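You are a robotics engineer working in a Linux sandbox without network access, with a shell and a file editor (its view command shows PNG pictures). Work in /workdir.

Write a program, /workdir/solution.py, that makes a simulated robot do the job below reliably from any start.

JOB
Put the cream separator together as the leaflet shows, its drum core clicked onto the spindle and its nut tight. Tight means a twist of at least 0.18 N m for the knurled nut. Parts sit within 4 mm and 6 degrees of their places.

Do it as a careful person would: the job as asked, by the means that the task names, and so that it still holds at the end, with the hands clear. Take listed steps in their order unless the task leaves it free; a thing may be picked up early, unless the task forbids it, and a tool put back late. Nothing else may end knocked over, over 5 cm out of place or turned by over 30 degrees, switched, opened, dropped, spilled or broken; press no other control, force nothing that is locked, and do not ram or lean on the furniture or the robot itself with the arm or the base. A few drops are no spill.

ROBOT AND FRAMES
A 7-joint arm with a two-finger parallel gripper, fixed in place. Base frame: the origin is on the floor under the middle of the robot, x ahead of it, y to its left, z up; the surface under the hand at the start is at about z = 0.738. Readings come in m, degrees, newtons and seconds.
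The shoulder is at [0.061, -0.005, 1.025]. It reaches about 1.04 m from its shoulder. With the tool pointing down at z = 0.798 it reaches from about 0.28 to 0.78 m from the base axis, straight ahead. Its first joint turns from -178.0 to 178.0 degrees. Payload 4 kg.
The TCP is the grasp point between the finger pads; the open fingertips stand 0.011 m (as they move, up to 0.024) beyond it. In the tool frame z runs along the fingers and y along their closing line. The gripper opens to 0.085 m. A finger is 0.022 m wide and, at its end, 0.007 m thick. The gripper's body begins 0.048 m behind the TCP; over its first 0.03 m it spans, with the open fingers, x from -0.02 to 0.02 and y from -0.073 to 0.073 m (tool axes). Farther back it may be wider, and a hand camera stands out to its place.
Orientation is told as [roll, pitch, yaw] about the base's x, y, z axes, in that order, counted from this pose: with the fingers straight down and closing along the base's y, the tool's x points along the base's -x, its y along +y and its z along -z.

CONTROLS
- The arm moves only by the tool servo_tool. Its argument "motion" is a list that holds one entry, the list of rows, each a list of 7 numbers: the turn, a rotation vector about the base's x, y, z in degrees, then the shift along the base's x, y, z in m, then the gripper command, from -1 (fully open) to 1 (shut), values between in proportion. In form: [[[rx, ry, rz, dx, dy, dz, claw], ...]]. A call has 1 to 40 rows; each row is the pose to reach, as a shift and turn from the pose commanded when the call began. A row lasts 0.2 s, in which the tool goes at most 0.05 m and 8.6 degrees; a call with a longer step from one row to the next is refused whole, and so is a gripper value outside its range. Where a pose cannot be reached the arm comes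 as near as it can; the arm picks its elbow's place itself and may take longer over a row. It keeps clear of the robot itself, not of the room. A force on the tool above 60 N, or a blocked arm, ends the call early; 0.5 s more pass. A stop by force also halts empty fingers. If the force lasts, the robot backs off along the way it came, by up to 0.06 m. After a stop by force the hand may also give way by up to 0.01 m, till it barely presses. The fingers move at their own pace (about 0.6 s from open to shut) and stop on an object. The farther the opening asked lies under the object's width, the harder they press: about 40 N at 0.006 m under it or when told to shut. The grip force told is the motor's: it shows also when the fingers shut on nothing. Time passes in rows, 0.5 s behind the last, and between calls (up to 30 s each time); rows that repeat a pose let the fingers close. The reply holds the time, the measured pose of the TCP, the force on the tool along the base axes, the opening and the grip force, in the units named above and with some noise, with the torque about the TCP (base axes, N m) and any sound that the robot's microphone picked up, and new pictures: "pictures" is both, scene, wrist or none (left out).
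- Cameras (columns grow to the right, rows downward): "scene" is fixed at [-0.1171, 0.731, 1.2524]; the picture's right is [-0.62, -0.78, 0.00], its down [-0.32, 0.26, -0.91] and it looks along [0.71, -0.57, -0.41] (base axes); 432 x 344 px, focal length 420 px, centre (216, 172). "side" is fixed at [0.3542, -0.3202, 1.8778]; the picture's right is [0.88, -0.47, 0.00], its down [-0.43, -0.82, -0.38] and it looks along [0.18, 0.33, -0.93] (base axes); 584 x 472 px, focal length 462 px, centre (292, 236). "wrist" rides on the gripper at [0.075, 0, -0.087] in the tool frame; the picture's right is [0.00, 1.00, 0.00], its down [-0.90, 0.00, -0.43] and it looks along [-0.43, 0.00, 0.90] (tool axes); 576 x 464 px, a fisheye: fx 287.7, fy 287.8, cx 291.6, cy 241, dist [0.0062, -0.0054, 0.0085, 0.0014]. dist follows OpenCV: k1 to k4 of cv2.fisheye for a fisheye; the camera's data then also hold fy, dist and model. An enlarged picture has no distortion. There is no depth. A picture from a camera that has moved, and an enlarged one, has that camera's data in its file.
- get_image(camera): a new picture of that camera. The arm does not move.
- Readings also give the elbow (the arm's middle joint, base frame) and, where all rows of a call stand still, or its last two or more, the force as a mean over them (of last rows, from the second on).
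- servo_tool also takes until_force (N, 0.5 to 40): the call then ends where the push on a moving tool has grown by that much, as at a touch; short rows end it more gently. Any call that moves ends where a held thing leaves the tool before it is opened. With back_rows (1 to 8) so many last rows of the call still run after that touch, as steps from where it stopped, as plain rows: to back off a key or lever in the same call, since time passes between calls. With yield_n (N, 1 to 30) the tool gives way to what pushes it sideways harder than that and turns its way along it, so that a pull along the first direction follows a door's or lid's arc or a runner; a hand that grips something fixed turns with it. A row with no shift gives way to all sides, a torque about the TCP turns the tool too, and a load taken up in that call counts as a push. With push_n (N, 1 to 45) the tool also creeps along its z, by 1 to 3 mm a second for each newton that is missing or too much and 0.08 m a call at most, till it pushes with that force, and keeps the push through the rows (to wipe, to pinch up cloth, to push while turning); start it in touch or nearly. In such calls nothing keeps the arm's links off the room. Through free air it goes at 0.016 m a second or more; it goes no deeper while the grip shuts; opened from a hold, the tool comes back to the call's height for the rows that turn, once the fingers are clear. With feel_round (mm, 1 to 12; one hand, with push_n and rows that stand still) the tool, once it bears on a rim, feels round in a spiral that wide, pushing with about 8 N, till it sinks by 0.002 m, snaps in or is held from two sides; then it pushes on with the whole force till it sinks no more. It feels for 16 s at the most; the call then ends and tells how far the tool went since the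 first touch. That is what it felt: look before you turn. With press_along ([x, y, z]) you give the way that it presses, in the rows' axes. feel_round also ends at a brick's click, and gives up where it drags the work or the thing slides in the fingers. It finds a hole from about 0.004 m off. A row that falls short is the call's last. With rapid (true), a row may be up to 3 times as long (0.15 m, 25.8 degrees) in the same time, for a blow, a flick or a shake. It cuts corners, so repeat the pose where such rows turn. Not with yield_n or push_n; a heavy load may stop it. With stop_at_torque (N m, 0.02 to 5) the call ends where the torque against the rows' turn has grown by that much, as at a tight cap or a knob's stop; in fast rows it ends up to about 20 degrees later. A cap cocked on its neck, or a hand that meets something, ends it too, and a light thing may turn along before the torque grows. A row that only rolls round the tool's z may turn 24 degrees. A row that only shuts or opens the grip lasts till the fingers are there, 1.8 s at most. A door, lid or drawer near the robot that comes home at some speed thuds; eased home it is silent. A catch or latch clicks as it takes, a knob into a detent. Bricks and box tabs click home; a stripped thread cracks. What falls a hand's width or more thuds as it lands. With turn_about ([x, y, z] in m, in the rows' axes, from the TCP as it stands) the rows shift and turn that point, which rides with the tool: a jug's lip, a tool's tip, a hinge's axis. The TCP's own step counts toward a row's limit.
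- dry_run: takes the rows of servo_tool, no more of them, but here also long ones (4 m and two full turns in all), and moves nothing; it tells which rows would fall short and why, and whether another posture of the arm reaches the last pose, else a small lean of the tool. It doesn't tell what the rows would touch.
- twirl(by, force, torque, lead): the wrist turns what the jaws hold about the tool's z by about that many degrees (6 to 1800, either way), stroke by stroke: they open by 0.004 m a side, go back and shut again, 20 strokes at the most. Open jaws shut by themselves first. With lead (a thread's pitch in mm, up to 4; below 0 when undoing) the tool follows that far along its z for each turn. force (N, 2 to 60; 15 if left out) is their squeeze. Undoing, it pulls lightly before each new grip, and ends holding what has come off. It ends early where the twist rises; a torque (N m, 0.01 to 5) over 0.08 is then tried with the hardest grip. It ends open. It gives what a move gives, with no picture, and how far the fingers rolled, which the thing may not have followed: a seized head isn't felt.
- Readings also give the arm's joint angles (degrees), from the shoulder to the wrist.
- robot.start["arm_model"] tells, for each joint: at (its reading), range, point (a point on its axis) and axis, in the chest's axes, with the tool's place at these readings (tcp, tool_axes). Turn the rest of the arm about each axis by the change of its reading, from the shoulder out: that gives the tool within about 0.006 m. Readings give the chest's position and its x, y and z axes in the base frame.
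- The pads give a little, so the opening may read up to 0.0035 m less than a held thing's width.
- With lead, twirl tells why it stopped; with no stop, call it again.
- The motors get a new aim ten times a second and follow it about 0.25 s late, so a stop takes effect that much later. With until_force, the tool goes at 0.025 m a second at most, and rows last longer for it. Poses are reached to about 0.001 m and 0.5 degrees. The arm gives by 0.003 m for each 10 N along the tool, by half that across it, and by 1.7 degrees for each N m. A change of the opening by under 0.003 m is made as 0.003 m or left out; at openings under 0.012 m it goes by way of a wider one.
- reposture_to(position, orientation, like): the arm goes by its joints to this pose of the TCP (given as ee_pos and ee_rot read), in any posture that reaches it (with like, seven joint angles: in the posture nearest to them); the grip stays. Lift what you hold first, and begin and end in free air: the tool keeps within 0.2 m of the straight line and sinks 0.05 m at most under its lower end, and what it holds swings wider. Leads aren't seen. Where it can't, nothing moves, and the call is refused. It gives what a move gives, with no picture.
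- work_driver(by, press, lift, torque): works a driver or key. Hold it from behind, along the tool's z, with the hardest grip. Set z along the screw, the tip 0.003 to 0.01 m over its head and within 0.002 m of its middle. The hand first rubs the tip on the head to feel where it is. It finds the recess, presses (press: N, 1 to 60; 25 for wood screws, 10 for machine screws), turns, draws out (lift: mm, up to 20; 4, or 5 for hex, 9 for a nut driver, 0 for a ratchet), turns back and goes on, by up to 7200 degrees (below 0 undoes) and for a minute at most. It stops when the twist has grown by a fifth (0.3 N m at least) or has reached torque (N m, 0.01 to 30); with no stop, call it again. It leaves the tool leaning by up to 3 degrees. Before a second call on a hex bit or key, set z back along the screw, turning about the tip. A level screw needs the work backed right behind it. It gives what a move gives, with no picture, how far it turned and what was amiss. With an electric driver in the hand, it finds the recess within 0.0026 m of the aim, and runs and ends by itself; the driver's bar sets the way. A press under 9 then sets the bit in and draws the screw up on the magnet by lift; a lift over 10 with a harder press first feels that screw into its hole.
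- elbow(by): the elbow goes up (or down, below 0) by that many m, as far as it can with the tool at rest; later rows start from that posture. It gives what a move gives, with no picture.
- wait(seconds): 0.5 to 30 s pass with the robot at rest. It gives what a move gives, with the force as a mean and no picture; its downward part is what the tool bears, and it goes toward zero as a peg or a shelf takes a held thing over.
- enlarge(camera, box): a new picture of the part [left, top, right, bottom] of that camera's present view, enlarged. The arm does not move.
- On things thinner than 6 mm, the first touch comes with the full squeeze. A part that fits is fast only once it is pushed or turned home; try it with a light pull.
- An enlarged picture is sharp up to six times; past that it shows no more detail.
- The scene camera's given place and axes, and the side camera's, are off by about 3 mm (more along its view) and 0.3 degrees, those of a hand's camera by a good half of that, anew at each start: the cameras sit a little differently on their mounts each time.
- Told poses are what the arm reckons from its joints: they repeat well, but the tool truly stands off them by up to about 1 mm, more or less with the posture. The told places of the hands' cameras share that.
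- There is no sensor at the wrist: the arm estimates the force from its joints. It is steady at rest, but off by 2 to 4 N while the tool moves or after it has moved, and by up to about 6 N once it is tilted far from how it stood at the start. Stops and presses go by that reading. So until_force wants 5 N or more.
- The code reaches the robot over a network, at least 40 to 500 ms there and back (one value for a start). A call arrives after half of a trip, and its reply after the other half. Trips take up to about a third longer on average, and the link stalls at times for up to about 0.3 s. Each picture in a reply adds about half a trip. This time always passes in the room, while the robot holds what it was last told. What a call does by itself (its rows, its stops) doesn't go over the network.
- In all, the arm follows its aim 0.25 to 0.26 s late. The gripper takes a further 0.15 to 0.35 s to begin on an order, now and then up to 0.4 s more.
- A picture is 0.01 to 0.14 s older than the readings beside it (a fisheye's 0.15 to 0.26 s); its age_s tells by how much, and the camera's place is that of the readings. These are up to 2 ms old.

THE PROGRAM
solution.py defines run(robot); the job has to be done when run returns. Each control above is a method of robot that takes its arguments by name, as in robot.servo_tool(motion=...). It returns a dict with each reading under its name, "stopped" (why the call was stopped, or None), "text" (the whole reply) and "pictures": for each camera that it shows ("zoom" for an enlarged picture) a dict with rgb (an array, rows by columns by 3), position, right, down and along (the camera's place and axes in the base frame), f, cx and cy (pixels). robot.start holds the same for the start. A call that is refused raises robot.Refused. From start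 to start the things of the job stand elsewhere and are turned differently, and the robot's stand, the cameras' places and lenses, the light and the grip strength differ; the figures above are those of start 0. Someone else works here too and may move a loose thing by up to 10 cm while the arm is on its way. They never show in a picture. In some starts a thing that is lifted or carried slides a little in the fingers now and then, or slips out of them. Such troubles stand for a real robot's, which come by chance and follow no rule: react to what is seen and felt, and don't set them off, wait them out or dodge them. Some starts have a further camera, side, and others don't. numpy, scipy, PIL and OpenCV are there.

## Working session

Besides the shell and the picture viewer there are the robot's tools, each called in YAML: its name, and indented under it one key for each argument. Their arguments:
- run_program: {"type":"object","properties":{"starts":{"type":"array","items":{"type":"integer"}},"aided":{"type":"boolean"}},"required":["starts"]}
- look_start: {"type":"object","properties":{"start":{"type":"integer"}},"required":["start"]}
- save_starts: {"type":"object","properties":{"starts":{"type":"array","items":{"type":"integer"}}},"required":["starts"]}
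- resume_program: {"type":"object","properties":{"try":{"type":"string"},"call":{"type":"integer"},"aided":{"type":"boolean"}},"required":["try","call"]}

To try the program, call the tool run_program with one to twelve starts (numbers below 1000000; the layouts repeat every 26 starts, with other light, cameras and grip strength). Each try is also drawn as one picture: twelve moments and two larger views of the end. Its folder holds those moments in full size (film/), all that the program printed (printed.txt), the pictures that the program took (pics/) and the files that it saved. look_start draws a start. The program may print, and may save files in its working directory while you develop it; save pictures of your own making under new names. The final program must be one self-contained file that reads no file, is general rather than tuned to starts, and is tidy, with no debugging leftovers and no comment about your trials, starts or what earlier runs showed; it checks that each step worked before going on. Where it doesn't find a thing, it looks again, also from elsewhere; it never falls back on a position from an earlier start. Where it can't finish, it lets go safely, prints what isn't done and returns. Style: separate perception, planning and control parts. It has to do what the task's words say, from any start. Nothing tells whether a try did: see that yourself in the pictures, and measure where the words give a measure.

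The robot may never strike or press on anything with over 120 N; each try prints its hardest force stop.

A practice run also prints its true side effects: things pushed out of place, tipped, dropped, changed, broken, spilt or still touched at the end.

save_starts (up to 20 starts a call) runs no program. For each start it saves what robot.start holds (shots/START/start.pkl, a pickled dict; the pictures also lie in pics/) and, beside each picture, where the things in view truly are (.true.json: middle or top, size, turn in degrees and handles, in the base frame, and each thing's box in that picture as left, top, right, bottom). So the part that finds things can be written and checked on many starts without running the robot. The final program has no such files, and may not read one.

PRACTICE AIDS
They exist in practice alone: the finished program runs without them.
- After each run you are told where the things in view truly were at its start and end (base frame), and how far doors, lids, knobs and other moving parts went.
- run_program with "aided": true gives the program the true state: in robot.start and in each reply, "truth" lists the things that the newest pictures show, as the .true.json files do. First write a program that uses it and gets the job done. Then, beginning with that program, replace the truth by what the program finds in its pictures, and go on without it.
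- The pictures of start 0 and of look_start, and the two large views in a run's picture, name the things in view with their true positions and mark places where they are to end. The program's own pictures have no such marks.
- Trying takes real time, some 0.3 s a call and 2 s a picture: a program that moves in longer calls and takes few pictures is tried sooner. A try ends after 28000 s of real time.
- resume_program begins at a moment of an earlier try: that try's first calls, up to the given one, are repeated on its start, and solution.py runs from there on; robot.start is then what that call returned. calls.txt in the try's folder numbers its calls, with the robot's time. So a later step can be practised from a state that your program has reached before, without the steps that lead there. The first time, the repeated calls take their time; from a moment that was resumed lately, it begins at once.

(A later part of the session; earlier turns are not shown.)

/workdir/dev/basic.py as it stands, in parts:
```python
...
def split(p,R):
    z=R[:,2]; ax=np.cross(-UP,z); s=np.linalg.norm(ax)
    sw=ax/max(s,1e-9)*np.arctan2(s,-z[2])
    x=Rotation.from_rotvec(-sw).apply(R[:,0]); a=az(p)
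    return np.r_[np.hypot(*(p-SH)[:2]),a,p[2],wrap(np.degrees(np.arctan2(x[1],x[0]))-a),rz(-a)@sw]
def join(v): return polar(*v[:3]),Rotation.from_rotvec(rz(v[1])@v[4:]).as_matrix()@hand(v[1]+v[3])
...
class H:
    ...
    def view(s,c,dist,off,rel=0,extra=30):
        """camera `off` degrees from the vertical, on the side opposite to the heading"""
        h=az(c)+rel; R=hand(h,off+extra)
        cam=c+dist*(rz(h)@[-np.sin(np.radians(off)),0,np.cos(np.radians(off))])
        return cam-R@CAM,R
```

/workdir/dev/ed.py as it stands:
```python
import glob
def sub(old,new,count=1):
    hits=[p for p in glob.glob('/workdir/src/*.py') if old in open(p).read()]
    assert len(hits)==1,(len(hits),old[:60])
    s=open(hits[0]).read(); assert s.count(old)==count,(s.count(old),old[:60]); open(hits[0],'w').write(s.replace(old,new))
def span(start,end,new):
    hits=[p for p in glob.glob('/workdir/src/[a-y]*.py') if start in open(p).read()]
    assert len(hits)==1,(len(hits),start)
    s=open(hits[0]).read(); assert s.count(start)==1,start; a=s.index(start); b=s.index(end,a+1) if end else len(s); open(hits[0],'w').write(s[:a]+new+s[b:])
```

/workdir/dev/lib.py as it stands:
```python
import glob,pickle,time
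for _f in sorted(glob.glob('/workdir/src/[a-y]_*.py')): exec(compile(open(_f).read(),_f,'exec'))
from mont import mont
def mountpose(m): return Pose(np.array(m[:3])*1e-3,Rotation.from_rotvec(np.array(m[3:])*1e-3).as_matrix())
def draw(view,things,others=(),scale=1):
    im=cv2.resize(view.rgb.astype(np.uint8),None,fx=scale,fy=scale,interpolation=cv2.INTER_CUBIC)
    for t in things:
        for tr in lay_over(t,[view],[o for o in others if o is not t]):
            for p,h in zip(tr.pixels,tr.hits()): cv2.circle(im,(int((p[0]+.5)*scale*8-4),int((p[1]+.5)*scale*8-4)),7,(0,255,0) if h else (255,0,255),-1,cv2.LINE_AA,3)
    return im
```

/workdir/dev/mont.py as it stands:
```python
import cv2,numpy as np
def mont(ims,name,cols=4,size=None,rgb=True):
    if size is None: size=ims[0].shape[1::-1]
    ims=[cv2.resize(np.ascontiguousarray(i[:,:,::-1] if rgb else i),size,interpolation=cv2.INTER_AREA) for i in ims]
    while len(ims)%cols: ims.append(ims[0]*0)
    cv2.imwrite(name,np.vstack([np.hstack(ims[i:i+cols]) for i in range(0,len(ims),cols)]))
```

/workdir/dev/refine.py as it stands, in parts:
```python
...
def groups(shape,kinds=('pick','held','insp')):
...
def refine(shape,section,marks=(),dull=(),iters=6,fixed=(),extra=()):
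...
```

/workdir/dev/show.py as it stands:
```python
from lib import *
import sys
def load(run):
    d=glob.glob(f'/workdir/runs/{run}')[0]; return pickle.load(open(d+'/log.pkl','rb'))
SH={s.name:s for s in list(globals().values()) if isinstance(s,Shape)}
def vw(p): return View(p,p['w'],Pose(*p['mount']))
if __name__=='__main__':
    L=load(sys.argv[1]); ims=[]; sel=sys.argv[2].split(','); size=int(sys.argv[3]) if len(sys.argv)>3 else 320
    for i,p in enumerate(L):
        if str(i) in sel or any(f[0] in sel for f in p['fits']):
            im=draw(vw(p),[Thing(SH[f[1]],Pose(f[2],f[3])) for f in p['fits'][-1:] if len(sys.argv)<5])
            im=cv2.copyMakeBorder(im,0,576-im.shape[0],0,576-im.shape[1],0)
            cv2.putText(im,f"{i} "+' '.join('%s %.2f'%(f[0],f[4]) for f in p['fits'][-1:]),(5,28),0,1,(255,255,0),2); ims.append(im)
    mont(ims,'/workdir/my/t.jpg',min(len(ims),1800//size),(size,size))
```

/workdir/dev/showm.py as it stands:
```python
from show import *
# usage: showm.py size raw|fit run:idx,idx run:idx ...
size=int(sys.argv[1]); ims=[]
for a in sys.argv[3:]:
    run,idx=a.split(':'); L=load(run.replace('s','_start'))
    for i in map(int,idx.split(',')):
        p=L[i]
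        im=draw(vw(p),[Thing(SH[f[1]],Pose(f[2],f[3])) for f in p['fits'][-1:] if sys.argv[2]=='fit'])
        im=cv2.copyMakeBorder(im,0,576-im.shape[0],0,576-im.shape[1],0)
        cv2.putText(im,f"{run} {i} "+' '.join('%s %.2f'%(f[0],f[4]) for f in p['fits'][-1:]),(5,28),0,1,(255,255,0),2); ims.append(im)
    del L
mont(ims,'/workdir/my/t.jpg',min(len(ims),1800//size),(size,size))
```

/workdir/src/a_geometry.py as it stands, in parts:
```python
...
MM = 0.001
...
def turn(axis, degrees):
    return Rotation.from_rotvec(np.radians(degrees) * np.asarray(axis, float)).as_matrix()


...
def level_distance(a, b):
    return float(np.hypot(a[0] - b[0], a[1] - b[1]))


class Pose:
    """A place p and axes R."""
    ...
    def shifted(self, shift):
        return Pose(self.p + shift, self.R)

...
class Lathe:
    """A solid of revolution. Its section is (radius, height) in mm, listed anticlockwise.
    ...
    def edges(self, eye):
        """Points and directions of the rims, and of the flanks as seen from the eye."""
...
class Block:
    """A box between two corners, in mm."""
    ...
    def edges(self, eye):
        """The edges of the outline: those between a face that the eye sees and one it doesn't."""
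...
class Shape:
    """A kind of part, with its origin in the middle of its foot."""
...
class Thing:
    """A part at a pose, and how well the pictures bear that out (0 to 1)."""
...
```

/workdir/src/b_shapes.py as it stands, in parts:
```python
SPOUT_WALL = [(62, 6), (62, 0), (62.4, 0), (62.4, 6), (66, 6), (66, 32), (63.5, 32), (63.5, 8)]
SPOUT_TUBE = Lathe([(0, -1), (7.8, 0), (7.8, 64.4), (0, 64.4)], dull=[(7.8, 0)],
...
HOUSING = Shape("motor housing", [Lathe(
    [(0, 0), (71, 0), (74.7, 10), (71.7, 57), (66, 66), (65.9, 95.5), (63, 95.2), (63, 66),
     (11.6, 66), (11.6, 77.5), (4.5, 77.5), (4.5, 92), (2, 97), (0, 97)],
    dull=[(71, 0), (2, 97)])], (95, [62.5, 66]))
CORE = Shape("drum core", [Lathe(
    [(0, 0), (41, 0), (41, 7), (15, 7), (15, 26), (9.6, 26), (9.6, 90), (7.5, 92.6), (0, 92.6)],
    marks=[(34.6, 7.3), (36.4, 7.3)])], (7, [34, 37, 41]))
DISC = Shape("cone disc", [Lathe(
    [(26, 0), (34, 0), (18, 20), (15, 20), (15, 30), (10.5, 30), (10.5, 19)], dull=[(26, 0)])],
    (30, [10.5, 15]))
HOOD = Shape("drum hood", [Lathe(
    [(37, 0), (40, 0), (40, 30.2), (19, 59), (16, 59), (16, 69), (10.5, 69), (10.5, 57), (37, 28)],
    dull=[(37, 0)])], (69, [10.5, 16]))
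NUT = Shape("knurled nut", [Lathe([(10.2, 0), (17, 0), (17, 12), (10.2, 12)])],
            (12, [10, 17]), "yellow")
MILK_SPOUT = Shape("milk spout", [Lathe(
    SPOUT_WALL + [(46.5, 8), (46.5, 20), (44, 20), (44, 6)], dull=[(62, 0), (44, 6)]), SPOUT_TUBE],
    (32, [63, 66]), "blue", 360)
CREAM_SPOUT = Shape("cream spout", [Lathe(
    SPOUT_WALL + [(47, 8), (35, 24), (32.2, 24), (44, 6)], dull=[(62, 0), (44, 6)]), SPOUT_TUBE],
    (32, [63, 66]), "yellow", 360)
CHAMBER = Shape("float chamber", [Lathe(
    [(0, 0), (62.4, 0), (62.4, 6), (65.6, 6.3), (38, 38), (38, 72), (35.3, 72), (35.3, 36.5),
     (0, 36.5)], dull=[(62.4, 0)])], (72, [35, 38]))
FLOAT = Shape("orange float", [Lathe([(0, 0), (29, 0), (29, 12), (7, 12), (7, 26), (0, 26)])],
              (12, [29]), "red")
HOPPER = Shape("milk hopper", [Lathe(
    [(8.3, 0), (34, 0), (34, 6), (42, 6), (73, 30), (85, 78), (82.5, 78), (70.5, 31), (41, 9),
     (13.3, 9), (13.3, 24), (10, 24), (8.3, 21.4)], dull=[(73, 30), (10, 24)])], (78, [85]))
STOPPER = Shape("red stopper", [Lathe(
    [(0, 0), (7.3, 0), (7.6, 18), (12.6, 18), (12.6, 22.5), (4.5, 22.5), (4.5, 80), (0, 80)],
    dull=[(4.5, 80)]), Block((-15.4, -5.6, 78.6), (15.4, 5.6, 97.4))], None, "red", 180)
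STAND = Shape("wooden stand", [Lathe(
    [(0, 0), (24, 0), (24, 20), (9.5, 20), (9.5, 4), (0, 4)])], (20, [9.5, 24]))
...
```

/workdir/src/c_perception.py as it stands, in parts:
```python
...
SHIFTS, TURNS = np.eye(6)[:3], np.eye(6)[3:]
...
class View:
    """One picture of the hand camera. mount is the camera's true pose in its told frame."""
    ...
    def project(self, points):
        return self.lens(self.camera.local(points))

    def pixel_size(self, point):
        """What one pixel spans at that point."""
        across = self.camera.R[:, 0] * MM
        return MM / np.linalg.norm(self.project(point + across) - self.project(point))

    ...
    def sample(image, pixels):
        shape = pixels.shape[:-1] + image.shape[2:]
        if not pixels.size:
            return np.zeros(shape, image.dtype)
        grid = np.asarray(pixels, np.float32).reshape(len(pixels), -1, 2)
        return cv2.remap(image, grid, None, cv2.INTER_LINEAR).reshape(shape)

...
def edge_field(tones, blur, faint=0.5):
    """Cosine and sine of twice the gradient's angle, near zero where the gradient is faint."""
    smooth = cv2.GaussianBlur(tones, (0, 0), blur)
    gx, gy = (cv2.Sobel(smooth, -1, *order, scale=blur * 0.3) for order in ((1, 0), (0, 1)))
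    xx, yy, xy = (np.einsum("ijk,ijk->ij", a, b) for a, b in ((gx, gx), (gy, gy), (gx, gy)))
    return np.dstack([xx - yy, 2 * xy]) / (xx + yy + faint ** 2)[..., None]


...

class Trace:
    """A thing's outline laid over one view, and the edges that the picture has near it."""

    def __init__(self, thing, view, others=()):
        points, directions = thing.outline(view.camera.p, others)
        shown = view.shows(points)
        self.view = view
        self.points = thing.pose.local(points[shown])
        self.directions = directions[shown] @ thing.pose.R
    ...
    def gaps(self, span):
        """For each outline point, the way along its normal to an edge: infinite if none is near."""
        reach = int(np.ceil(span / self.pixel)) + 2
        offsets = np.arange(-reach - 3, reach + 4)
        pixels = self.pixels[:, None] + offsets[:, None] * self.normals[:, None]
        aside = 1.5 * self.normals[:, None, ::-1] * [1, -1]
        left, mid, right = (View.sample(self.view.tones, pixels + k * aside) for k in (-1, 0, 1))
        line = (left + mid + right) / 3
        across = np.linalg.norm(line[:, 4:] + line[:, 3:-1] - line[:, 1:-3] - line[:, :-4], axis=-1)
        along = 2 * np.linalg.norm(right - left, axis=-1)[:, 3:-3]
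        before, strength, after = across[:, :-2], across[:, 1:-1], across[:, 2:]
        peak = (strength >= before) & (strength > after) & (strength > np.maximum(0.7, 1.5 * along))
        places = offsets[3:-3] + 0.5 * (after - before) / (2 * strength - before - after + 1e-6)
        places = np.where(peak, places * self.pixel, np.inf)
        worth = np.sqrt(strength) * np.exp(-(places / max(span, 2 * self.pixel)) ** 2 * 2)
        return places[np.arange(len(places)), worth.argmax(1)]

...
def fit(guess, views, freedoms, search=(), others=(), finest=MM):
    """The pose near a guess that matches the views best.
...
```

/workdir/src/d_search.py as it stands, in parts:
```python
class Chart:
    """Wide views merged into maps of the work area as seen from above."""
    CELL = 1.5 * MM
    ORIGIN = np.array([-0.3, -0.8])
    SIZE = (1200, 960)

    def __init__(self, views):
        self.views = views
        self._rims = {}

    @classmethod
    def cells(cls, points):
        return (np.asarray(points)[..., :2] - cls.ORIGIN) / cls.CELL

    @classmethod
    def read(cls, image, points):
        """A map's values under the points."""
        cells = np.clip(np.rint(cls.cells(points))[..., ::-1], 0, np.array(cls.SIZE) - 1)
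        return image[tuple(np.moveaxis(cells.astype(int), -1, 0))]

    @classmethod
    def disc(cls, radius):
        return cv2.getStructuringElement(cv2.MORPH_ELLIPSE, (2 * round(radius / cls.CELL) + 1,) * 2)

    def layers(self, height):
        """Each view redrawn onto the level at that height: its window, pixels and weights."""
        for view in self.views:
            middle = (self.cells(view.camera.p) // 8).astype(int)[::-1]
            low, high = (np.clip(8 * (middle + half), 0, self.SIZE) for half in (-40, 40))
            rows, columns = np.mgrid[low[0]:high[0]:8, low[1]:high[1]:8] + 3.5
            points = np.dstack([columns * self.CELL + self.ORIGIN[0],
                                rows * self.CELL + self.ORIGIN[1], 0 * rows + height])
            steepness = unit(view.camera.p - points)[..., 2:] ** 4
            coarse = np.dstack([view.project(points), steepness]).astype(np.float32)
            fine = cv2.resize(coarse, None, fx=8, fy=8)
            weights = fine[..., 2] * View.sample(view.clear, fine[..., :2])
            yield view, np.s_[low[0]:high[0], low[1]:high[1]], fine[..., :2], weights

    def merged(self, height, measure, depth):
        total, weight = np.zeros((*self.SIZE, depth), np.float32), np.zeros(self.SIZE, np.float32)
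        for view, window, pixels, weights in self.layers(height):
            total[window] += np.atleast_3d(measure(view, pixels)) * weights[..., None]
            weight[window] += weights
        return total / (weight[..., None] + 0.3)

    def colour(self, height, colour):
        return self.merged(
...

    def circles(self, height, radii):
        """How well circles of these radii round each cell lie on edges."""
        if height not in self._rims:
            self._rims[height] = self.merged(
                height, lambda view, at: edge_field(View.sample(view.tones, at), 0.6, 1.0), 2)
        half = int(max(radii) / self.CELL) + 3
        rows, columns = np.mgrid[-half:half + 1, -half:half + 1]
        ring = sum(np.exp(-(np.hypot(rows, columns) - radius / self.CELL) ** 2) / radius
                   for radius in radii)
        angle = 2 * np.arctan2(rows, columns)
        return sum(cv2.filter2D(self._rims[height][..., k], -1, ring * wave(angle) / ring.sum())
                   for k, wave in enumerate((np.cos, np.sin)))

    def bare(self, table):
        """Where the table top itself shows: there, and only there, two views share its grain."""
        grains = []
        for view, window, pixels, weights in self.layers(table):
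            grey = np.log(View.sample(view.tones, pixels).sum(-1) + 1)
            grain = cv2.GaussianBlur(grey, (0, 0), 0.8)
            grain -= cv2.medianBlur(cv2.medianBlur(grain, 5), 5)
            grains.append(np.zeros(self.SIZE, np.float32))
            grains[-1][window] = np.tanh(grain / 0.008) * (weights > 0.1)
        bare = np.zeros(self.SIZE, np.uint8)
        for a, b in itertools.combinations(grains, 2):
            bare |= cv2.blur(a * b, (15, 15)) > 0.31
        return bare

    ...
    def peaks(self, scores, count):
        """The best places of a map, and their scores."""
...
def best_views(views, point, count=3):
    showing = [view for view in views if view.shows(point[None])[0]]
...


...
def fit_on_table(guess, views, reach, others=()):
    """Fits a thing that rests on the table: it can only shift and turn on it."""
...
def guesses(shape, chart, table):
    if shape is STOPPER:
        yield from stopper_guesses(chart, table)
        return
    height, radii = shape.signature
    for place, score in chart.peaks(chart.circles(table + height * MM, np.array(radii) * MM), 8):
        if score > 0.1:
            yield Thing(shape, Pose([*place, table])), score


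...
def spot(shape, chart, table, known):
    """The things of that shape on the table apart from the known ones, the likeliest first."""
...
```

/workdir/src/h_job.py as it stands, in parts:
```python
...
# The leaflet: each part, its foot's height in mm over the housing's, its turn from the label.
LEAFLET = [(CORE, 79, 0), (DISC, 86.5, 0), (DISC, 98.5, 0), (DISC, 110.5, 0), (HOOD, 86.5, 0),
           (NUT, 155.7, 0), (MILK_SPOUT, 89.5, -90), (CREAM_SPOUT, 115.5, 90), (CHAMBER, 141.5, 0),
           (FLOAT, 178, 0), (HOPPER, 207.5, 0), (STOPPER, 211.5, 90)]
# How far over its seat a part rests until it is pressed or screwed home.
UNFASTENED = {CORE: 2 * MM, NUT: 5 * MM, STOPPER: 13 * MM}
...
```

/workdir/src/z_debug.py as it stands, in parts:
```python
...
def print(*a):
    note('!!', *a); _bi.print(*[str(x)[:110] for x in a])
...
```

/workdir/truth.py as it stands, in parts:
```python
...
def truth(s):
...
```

```bash
cd /workdir/dev && cat > _r.py <<'EOF'
from refine import *
sys.path.insert(0,'/workdir'); from truth import truth
import refine as RF
def tz(s): return np.mean([o['centre'][2]-o['size'][2]/2 for o in truth(s) if o['tilt']==0 and o['name'] in SH])
g0=RF.groups
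def g1(*a):
    G=g0(*a)
    for g in G:
        dz=tz(int(g['run'].split('start')[1]))-g['H'].p[2]; g['H']=g['H'].shifted(dz*Z)
        if g['seat']: g['seat']=g['seat'].shifted(dz*Z)
    return G
RF.groups=g1
def sec(s): return [tuple(np.round(p/MM,1)) for p in s.solids[0].section]
refine(HOPPER,sec(HOPPER),marks=[(73.1,30)],dull=[(73, 30), (10, 24),(82.5,78)],iters=8)
refine(DISC,sec(DISC),marks=[(15.1,20.1)],dull=[(26,0)],iters=8)
refine(CHAMBER,sec(CHAMBER),marks=[(38.1,38.1)],dull=[(62.4,0)],iters=8)
refine(CORE,sec(CORE),marks=[(34.6, 7.3), (36.4, 7.3),(15.1,7.1),(9.7,26.1)])
refine(HOOD,sec(HOOD),marks=[(16.1,59.1)],dull=[(37,0)])
refine(NUT,sec(NUT))
refine(FLOAT,sec(FLOAT),marks=[(7.1,12.1)])
refine(MILK_SPOUT,sec(MILK_SPOUT),dull=[(62, 0), (44, 6)],marks=[(63.4,8.1),(46.6,8.1)])
refine(CREAM_SPOUT,sec(CREAM_SPOUT),dull=[(62, 0), (44, 6)],marks=[(63.4,8.1),(47.1,8.1)])
refine(STOPPER,sec(STOPPER),dull=[(4.5,80)])
EOF
time python3 _r.py
```

```text
milk hopper match mean 0.75 min 0.30 flank hit 0.67 n 47
   (8.6,0.5):0.64/12 (34.0,0.0) (34.0,6.0) (42.0,6.0) (73.0,30.0) (84.7,78.7):0.70/150 (82.5,78.0) (70.5,31.0) (41.0,9.0) (13.3,9.0) (13.4,24.7):0.92/59 (10.0,24.0) (8.3,22.1):0.90/50 (73.3,31.1):0.76/19
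   seat dz [-2.1 -1.6 -1.2 -1.1 -1.  -0.9 -0.9 -0.8  0.6]
cone disc match mean 0.90 min 0.70 flank hit 0.94 n 7
   (26.0,0.0) (33.6,0.2):0.86/80 (17.8,19.8):0.92/45 (15.0,20.0) (14.8,29.6):0.93/51 (10.6,29.6):0.95/46 (10.5,18.8):0.77/18 (15.1,19.7):0.85/32
   seat dz [-1.4 -1.1 -1.1 -0.2  0.2  0.5  0.5  0.6  0.6  0.7  0.8  0.8  0.8  0.9
  1.   1.1  1.1  1.1  1.3  1.4  1.4  1.4  1.4  1.5  1.6  1.8  1.8  1.8
  1.9  2.2  2.7  2.9]
float chamber match mean 0.87 min 0.62 flank hit 0.70 n 38
   (0.0,0.0) (62.4,0.0) (62.4,6.0) (65.4,6.9):0.91/104 (38.0,38.0) (37.8,72.3):0.84/89 (35.2,72.3):0.87/87 (35.3,36.5) (0.0,36.5) (38.1,39.0):0.88/41
   seat dz [-1.2 -0.9 -0.7 -0.6 -0.3 -0.2 -0.1 -0.1  0.2  0.5]
drum core match mean 0.92 min 0.79 flank hit 0.90 n 119
   (0.0,0.0) (41.0,0.6):0.91/51 (41.0,7.7):0.96/108 (15.0,7.0) (15.0,26.7):0.93/53 (9.6,26.0) (9.4,90.6):0.72/56 (7.5,93.0):0.85/55 (0.0,92.6) (34.5,8.1):0.99/94 (36.4,7.9):0.97/98 (15.1,8.0):0.90/38 (9.7,27.0):0.90/35
   seat dz [-1.6 -1.  -1.  -0.9 -0.8 -0.8 -0.6 -0.4 -0.4 -0.3 -0.3 -0.1  0.   0.4
  0.4  0.4  0.9  1.   1.   1.6  1.8  2. ]
drum hood match mean 0.89 min 0.71 flank hit 0.91 n 45
   (37.0,0.0) (40.1,0.6):0.91/41 (40.0,29.9):0.87/96 (18.9,58.8):0.89/45 (16.0,59.0) (15.9,68.8):0.90/61 (10.6,69.0):0.95/46 (10.6,57.0):0.68/16 (37.0,28.0) (16.2,59.6):0.90/33
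   seat dz [-1.6 -1.  -0.6 -0.6 -0.5 -0.3 -0.3 -0.1  0.   0.2  0.6]
knurled nut match mean 0.94 min 0.76 flank hit 0.97 n 12
   (10.1,0.8):0.78/17 (17.1,0.4):0.92/36 (16.9,11.6):0.94/70 (10.2,11.6):0.96/62
   seat dz [-2.6 -1.1 -0.7 -0.5 -0.5 -0.4 -0.4 -0.2  0.3  0.5  1.3  4.   4.1  4.5
  4.5  4.5  4.7  4.8  5.   5.9]
orange float match mean 0.94 min 0.77 flank hit 0.94 n 25
   (0.0,0.0) (29.1,1.7):0.94/35 (29.0,11.7):0.95/79 (7.0,12.0) (6.9,25.7):0.96/44 (0.0,26.0) (7.1,11.8):0.80/27
   seat dz [-1.1 -0.4 -0.3 -0.   0.1  0.1  0.3  0.3  0.4  0.4  0.4  1.4]
milk spout match mean 0.69 min 0.56 flank hit 0.72 n 118
   (62.0,6.0) (62.0,0.0) (62.0,-0.3) (62.4,6.0) (65.9,6.4):0.77/33 (65.8,32.3):0.74/128 (63.4,32.5):0.87/125 (63.5,8.0) (46.5,8.0) (46.4,20.4):0.90/95 (44.0,20.4):0.77/91 (44.0,6.0) (63.4,8.3):0.22/94 (46.6,7.5):0.63/32
   seat dz [-1.6 -0.9 -0.7 -0.6 -0.6 -0.4 -0.3 -0.1  0.3  1. ]
cream spout match mean 0.70 min 0.49 flank hit 0.76 n 120
   (62.0,6.0) (62.0,0.0) (62.0,-0.1) (62.4,6.0) (65.9,6.1):0.84/37 (65.8,32.4):0.79/122 (63.4,32.5):0.85/118 (63.5,8.0) (47.0,8.0) (35.0,24.7):0.68/84 (32.3,24.2):0.95/82 (44.0,6.0) (63.4,8.1):0.23/87 (47.0,7.0):0.55/80
   seat dz [-1.1 -1.  -1.  -0.9 -0.7 -0.7 -0.7 -0.2  0.6]
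red stopper match mean 0.80 min 0.50 flank hit 0.72 n 106
   (0.0,0.0) (7.4,0.1):0.91/6 (7.6,18.0) (12.6,20.9):0.78/51 (12.6,22.7):0.92/51 (4.5,22.5) (4.5,80.0) (0.0,80.0)
   seat dz [-1.9 -1.6 -1.  -0.8 -0.7 -0.7 -0.5  0.1  0.9  1.1 11.2 11.9 12.  13.
 13.2 14.1 14.1 14.2 14.3 15.1 15.5]
real	0m39.038s
user	0m50.283s
sys	0m2.243s
```

```bash
cd /workdir/dev && cat > _r2.py <<'EOF'
from refine import *
sys.path.insert(0,'/workdir'); from truth import truth
ims=[]
for s in (8,4):
    L=load(f'014_start{s}'); H=[Pose(f[2],f[3]) for p in L for f in p['fits'] if f[0]=='label'][0]
    i0=int([l for l in open(f'/workdir/runs/014_start{s}/notes.txt') if l.startswith('stock')][0].split()[1])
    V=[vw(p) for p in L[i0:i0+8]]; ch=Chart(V); c=[o for o in truth(s) if o['name']=='drum core'][0]['centre']; hs=Thing(HOUSING,H)
    t=Thing(CORE,Pose([*c[:2],H.p[2]])); m=ch.circles(H.p[2]+.007,np.array([34,37,41])*MM)
    print(s,'score',cv2.dilate(m,np.ones((5,5)))[tuple(np.rint(Chart.cells(t.pose.p)).astype(int)[::-1])],[round(sc,2) for _,sc in ch.peaks(m,8)])
    B=best_views(V,t.middle); t=fit_on_table(t,B,3*MM,[hs]); print(t.match)
    for v in B:
        u=v.project(t.middle).astype(int); im=draw(v,[],[hs],4); ims.append(im[max(0,u[1]-60)*4:(u[1]+60)*4,max(0,u[0]-60)*4:(u[0]+60)*4])
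mont(ims,'/workdir/my/t.jpg',6,(300,300))
EOF
time python3 _r2.py
```

```text
8 score 0.12972338 [0.38, 0.25, 0.24, 0.23, 0.23, 0.21, 0.21, 0.21]
0.37067059690493737
4 score 0.19058335 [0.38, 0.27, 0.24, 0.24, 0.23, 0.22, 0.22, 0.21]
0.4259796806966618
real	0m1.371s
user	0m1.347s
sys	0m0.182s
```

View /workdir/my/t.jpg

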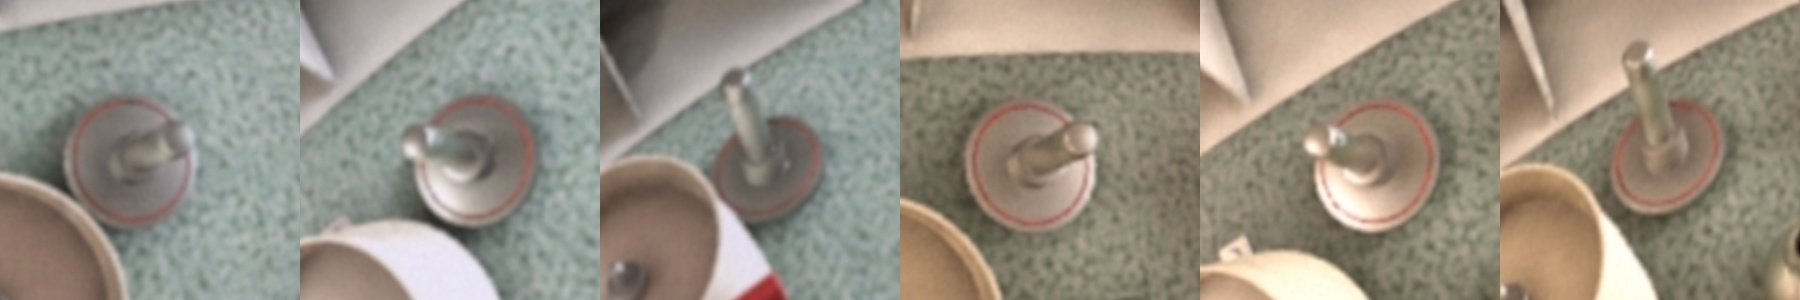

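```bash
cd /workdir/dev && python3 showm.py 450 fit 014s7:76,77,78 014s3:72; grep "plan red" ../runs/014_start7/notes.txt | tail -2
```

```text
plan red stopper stack n 12 r0.57 tw96 lean38 -> r0.55 tw24 lean38 aside [-15.3 -12.9 0.0] cost 4.96 cpu 0.20
plan red stopper stack n 12 r0.56 tw34 lean3 -> r0.56 tw24 lean0 aside [0.0 0.0 0.0] cost 2.20 cpu 0.11
```

View /workdir/my/t.jpg

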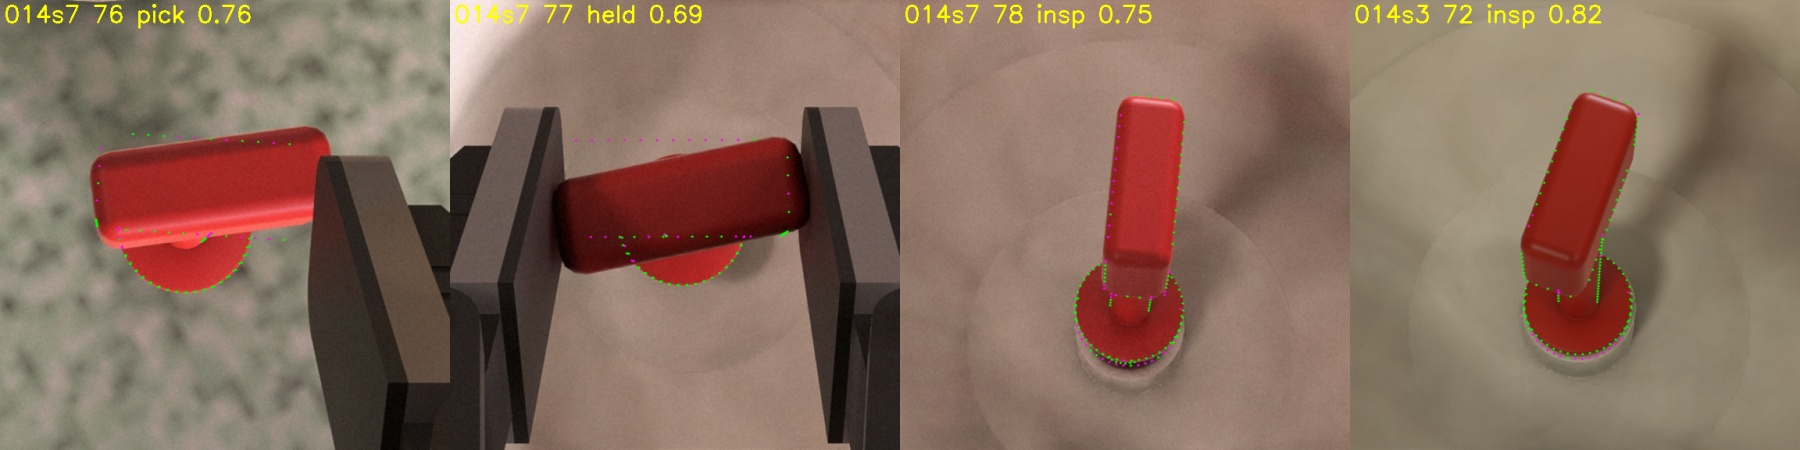

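```bash
cd /workdir/dev && cat > _e.py <<'EOF'
from ed import *
span('SPOUT_WALL = ','STAND = Shape','''SPOUT_WALL = [(61.6, 6), (61.6, 0), (62, 0), (62, 6), (65.9, 6), (65.8, 32.2), (63.4, 32.2),
              (63.4, 8)]
SPOUT_TUBE = Lathe([(0, -1), (7.8, 0), (7.8, 64.4), (0, 64.4)], dull=[(7.8, 0)],
                   pose=Pose([65 * MM, 0, 18.4 * MM], turn(Y, 95.6)))

HOUSING = Shape("motor housing", [Lathe(
    [(0, 0), (71, 0), (74.7, 9.5), (71.7, 56.5), (66, 65.5), (65.9, 95), (63, 94.7), (63, 65.5),
     (11.6, 65.5), (11.6, 77), (4.5, 77), (4.5, 91.5), (2, 96.5), (0, 96.5)],
    dull=[(71, 0), (2, 96.5)])], (95, [62.5, 66]))
CORE = Shape("drum core", [Lathe(
    [(0, 0), (41, 0), (41, 7.7), (15, 7.7), (15, 26.7), (9.6, 26.7), (9.5, 90.6), (7.5, 93),
     (0, 93)], marks=[(34.5, 8), (36.4, 8), (15.1, 7.8)])], (8, [35.5]))
DISC = Shape("cone disc", [Lathe(
    [(26, 0), (33.6, 0), (17.8, 19.8), (14.9, 19.8), (14.9, 29.7), (10.6, 29.7), (10.6, 18.8)],
    marks=[(15, 19.9)], dull=[(26, 0)])], (30, [10.5, 15]))
HOOD = Shape("drum hood", [Lathe(
    [(37, 0), (40, 0), (40, 29.9), (18.9, 58.9), (16, 58.9), (16, 68.9), (10.6, 68.9), (10.6, 57),
     (37, 28)], dull=[(37, 0)])], (69, [10.5, 16]))
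NUT = Shape("knurled nut", [Lathe([(10.2, 0), (17, 0), (17, 11.7), (10.2, 11.7)])],
            (12, [10, 17]), "yellow")
MILK_SPOUT = Shape("milk spout", [Lathe(
    SPOUT_WALL + [(46.4, 8), (46.4, 20.2), (44, 20.2), (44, 6)], dull=[(61.6, 0), (44, 6)]),
    SPOUT_TUBE], (32, [63, 66]), "blue", 360)
CREAM_SPOUT = Shape("cream spout", [Lathe(
    SPOUT_WALL + [(47, 8), (35, 24.2), (32.3, 24.2), (44, 6)], dull=[(61.6, 0), (44, 6)]),
    SPOUT_TUBE], (32, [63, 66]), "yellow", 360)
CHAMBER = Shape("float chamber", [Lathe(
    [(0, 0), (62.4, 0), (62.4, 6), (65.4, 6.6), (37.9, 38.6), (37.8, 72), (35.2, 72), (35.2, 37),
     (0, 37)], marks=[(38, 38.7)], dull=[(62.4, 0)])], (72, [35, 38]))
FLOAT = Shape("orange float", [Lathe(
    [(0, 0), (27.5, 0), (29, 1.7), (29, 11.8), (7, 11.8), (7, 25.8), (0, 25.8)], dull=[(27.5, 0)])],
    (12, [29]), "red")
HOPPER = Shape("milk hopper", [Lathe(
    [(8.4, 0), (34, 0), (34, 6), (42, 6), (73.3, 30.5), (84.8, 78.2), (82.3, 78.2), (71, 31.8),
     (41.4, 9.3), (13.4, 9.3), (13.4, 24.2), (10, 24.2), (8.3, 21.6)],
    marks=[(73.3, 30.5)], dull=[(73.3, 30.5), (82.3, 78.2), (10, 24.2)])], (78, [85]))
STOPPER = Shape("red stopper", [Lathe(
    [(0, 0), (7.4, 0), (7.6, 20), (12.6, 20), (12.6, 22.9), (4.5, 22.9), (4.5, 80), (0, 80)],
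    dull=[(4.5, 80)]), Block((-15.4, -5.6, 78.6), (15.4, 5.6, 97.4))], None, "red", 180)
''')
sub("marks=[(73.3, 30.5)], dull=[(73.3, 30.5), (82.3","dull=[(82.3")
span("LEAFLET = [","# How far","""LEAFLET = [(CORE, 78, 0), (DISC, 87.3, 0), (DISC, 99.3, 0), (DISC, 111.3, 0), (HOOD, 86, 0),
           (NUT, 155, 0), (MILK_SPOUT, 89, -90), (CREAM_SPOUT, 115, 90), (CHAMBER, 141, 0),
           (FLOAT, 178, 0), (HOPPER, 207, 0), (STOPPER, 211, 90)]
""")
EOF
python3 _e.py; cat > _r.py <<'EOF'
from refine import *
import lib, inspect as _i
def shrink(p,pt,res):
    k=min(1,vw(p).pixel_size(pt)/res); h,w=p['rgb'].shape[:2]; k=round(w*k)/w
    return dict(p,rgb=cv2.resize(p['rgb'].astype(np.float32),None,fx=k,fy=k,interpolation=cv2.INTER_AREA),**{n:p[n]*k for n in('f','fy','cx','cy') if n in p})
src=open('/workdir/src/c_perception.py').read()
def variant(th,al):
    s=src.replace('np.maximum(0.7, 1.5 * along)',f'np.maximum({th}, {al} * along)'); s=s[s.index('class Trace'):]; exec(s,lib.__dict__)
for sh in (DISC,NUT,CREAM_SPOUT,CHAMBER,HOPPER,STOPPER):
    G=groups(sh)[::3 if sh is DISC else 2]; out=[]
    for res,th,al in ((.01,.7,1.5),(.25,.7,1.5),(.25,1.2,1.5),(.25,.7,2.5),(.25,1,2.2)):
        variant(th,al); T=[];F=[]
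        for g in G:
            t=Thing(sh,g['pose']); V=[vw(shrink(p,t.middle,res*MM)) for p in g['pics']]
            T.append(lib.fit(t,V,np.eye(6),others=g['others']).match)
            F.append(lib.fit(Thing(sh,t.pose.shifted(V[0].camera.R[:,0]*.014-V[0].camera.R[:,1]*.008)),V,np.eye(6),SHIFTS*3*MM,g['others']).match)
        out.append('T %.2f/%.2f F %.2f/%.2f'%(np.mean(T),np.percentile(T,10),np.mean(F),np.max(F)))
    print('%-8s'%sh.name[-8:],' | '.join(out))
EOF
time python3 _r.py
```

```text
one disc T 0.90/0.87 F 0.21/0.30 | T 0.84/0.80 F 0.17/0.25 | T 0.81/0.77 F 0.12/0.19 | T 0.78/0.76 F 0.12/0.20 | T 0.79/0.76 F 0.11/0.15
rled nut T 0.93/0.84 F 0.20/0.28 | T 0.82/0.74 F 0.17/0.24 | T 0.82/0.73 F 0.12/0.16 | T 0.61/0.51 F 0.12/0.19 | T 0.69/0.56 F 0.11/0.17
am spout T 0.82/0.76 F 0.21/0.26 | T 0.82/0.76 F 0.21/0.26 | T 0.82/0.76 F 0.18/0.22 | T 0.80/0.73 F 0.16/0.19 | T 0.81/0.74 F 0.16/0.20
 chamber T 0.90/0.82 F 0.15/0.20 | T 0.90/0.82 F 0.15/0.20 | T 0.88/0.81 F 0.11/0.17 | T 0.88/0.81 F 0.11/0.17 | T 0.88/0.81 F 0.11/0.14
k hopper T 0.85/0.77 F 0.15/0.21 | T 0.85/0.77 F 0.15/0.21 | T 0.85/0.76 F 0.14/0.20 | T 0.83/0.74 F 0.12/0.17 | T 0.84/0.75 F 0.13/0.18
 stopper T 0.84/0.80 F 0.23/0.37 | T 0.77/0.74 F 0.22/0.42 | T 0.77/0.73 F 0.17/0.35 | T 0.74/0.68 F 0.18/0.38 | T 0.75/0.69 F 0.16/0.33
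real	0m57.783s
user	0m57.155s
sys	0m1.019s
```

```bash
cd /workdir/dev && cat > _e.py <<'EOF'
from ed import *
span("    def circles(self, height, radii):","    def bare(self, table):",'''    @classmethod
    def ring(cls, radii):
        """A filter that takes the mean along circles of these radii, and each cell's angle."""
        half = int(max(radii) / cls.CELL) + 3
        rows, columns = np.mgrid[-half:half + 1, -half:half + 1]
        ring = sum(np.exp(-(np.hypot(rows, columns) - radius / cls.CELL) ** 2) / radius
                   for radius in radii)
        return ring / ring.sum(), np.arctan2(rows, columns)

    def circles(self, height, radii):
        """How well circles of these radii round each cell lie on edges."""
        if height not in self._rims:
            self._rims[height] = self.merged(
                height, lambda view, at: edge_field(View.sample(view.tones, at), 0.6, 1.0), 2)
        ring, angle = self.ring(radii)
        return sum(cv2.filter2D(self._rims[height][..., k], -1, ring * wave(2 * angle))
                   for k, wave in enumerate((np.cos, np.sin)))

    def red_circles(self, height, radii):
        """How well circles of these radii round each cell lie on thin red lines."""
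        redness = self.merged(
            height, lambda view, at: View.sample(view.tones, at) @ [1, -1, 0], 1)[..., 0]
        lines = cv2.GaussianBlur(redness, (0, 0), 0.8) - cv2.GaussianBlur(redness, (0, 0), 2.5)
        lines, aside = np.tanh(lines / 0.1), 5.5 * MM
        inner, on, outer = (cv2.filter2D(lines, -1, self.ring(radii + step)[0])
                            for step in (-aside, 0, aside))
        return np.minimum(on, -2 * np.maximum(inner, outer)).clip(0, 0.6)

''')
sub('''    for place, score in chart.peaks(chart.circles(table + height * MM, np.array(radii) * MM), 8):
''','''    circles = chart.red_circles if shape is CORE else chart.circles
    for place, score in chart.peaks(circles(table + height * MM, np.array(radii) * MM), 8):
''')
EOF
python3 _e.py; cat > _r.py <<'EOF'
from refine import *
sys.path.insert(0,'/workdir'); from truth import truth
for d in sorted(glob.glob('/workdir/runs/01[234]_*')):
    s=int(d.split('start')[1]); L=load(d.split('/')[-1]); H=[Pose(f[2],f[3]) for p in L for f in p['fits'] if f[0]=='label'][0]
    i0=int([l for l in open(d+'/notes.txt') if l.startswith('stock')][0].split()[1])
    V=[vw(p) for p in L[i0:i0+8]]; ch=Chart(V); c=[o for o in truth(s) if o['name']=='drum core'][0]['centre']; hs=Thing(HOUSING,H)
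    m=ch.red_circles(H.p[2]+.0085,np.array([35.5])*MM)
    print(s,[(round(sc,2),round(level_distance(p,c)*1e3)) for p,sc in ch.peaks(m,3)],[(round(t.match,2),round(level_distance(t.pose.p,c)*1e3)) for t in spot(CORE,ch,H.p[2]+.0005,[hs])[:2]])
EOF
time python3 _r.py
```

```text
0 [(0.6, 3), (0.15, 541), (0.15, 556)] [(0.55, 1), (0.16, 542)]
18 [(0.6, 2), (0.16, 195), (0.15, 154)] [(0.51, 1), (0.16, 328)]
3 [(0.6, 2), (0.14, 493), (0.14, 515)] [(0.54, 0), (0.2, 514)]
9 [(0.6, 2), (0.14, 588), (0.14, 184)] [(0.54, 2), (0.14, 508)]
0 [(0.6, 3), (0.16, 541), (0.14, 534)] [(0.56, 1), (0.16, 542)]
1 [(0.6, 1), (0.15, 220), (0.14, 512)] [(0.5, 2), (0.15, 219)]
10 [(0.6, 1), (0.17, 556), (0.13, 399)] [(0.56, 1), (0.17, 398)]
11 [(0.6, 1), (0.18, 429), (0.17, 548)] [(0.51, 2), (0.16, 431)]
12 [(0.6, 2), (0.14, 253), (0.13, 187)] [(0.55, 1), (0.16, 377)]
2 [(0.6, 2), (0.18, 487), (0.15, 185)] [(0.53, 0), (0.17, 523)]
3 [(0.6, 2), (0.15, 516), (0.15, 642)] [(0.53, 1), (0.19, 515)]
4 [(0.6, 2), (0.17, 564), (0.15, 121)] [(0.53, 1), (0.16, 330)]
5 [(0.6, 2), (0.14, 734), (0.14, 425)] [(0.53, 2), (0.17, 314)]
6 [(0.6, 2), (0.17, 540), (0.15, 498)] [(0.53, 3), (0.18, 542)]
7 [(0.6, 2), (0.21, 685), (0.16, 593)] [(0.51, 2), (0.2, 683)]
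8 [(0.6, 0), (0.15, 92), (0.12, 481)] [(0.49, 1), (0.14, 67)]
real	0m18.092s
user	0m17.971s
sys	0m1.071s
```

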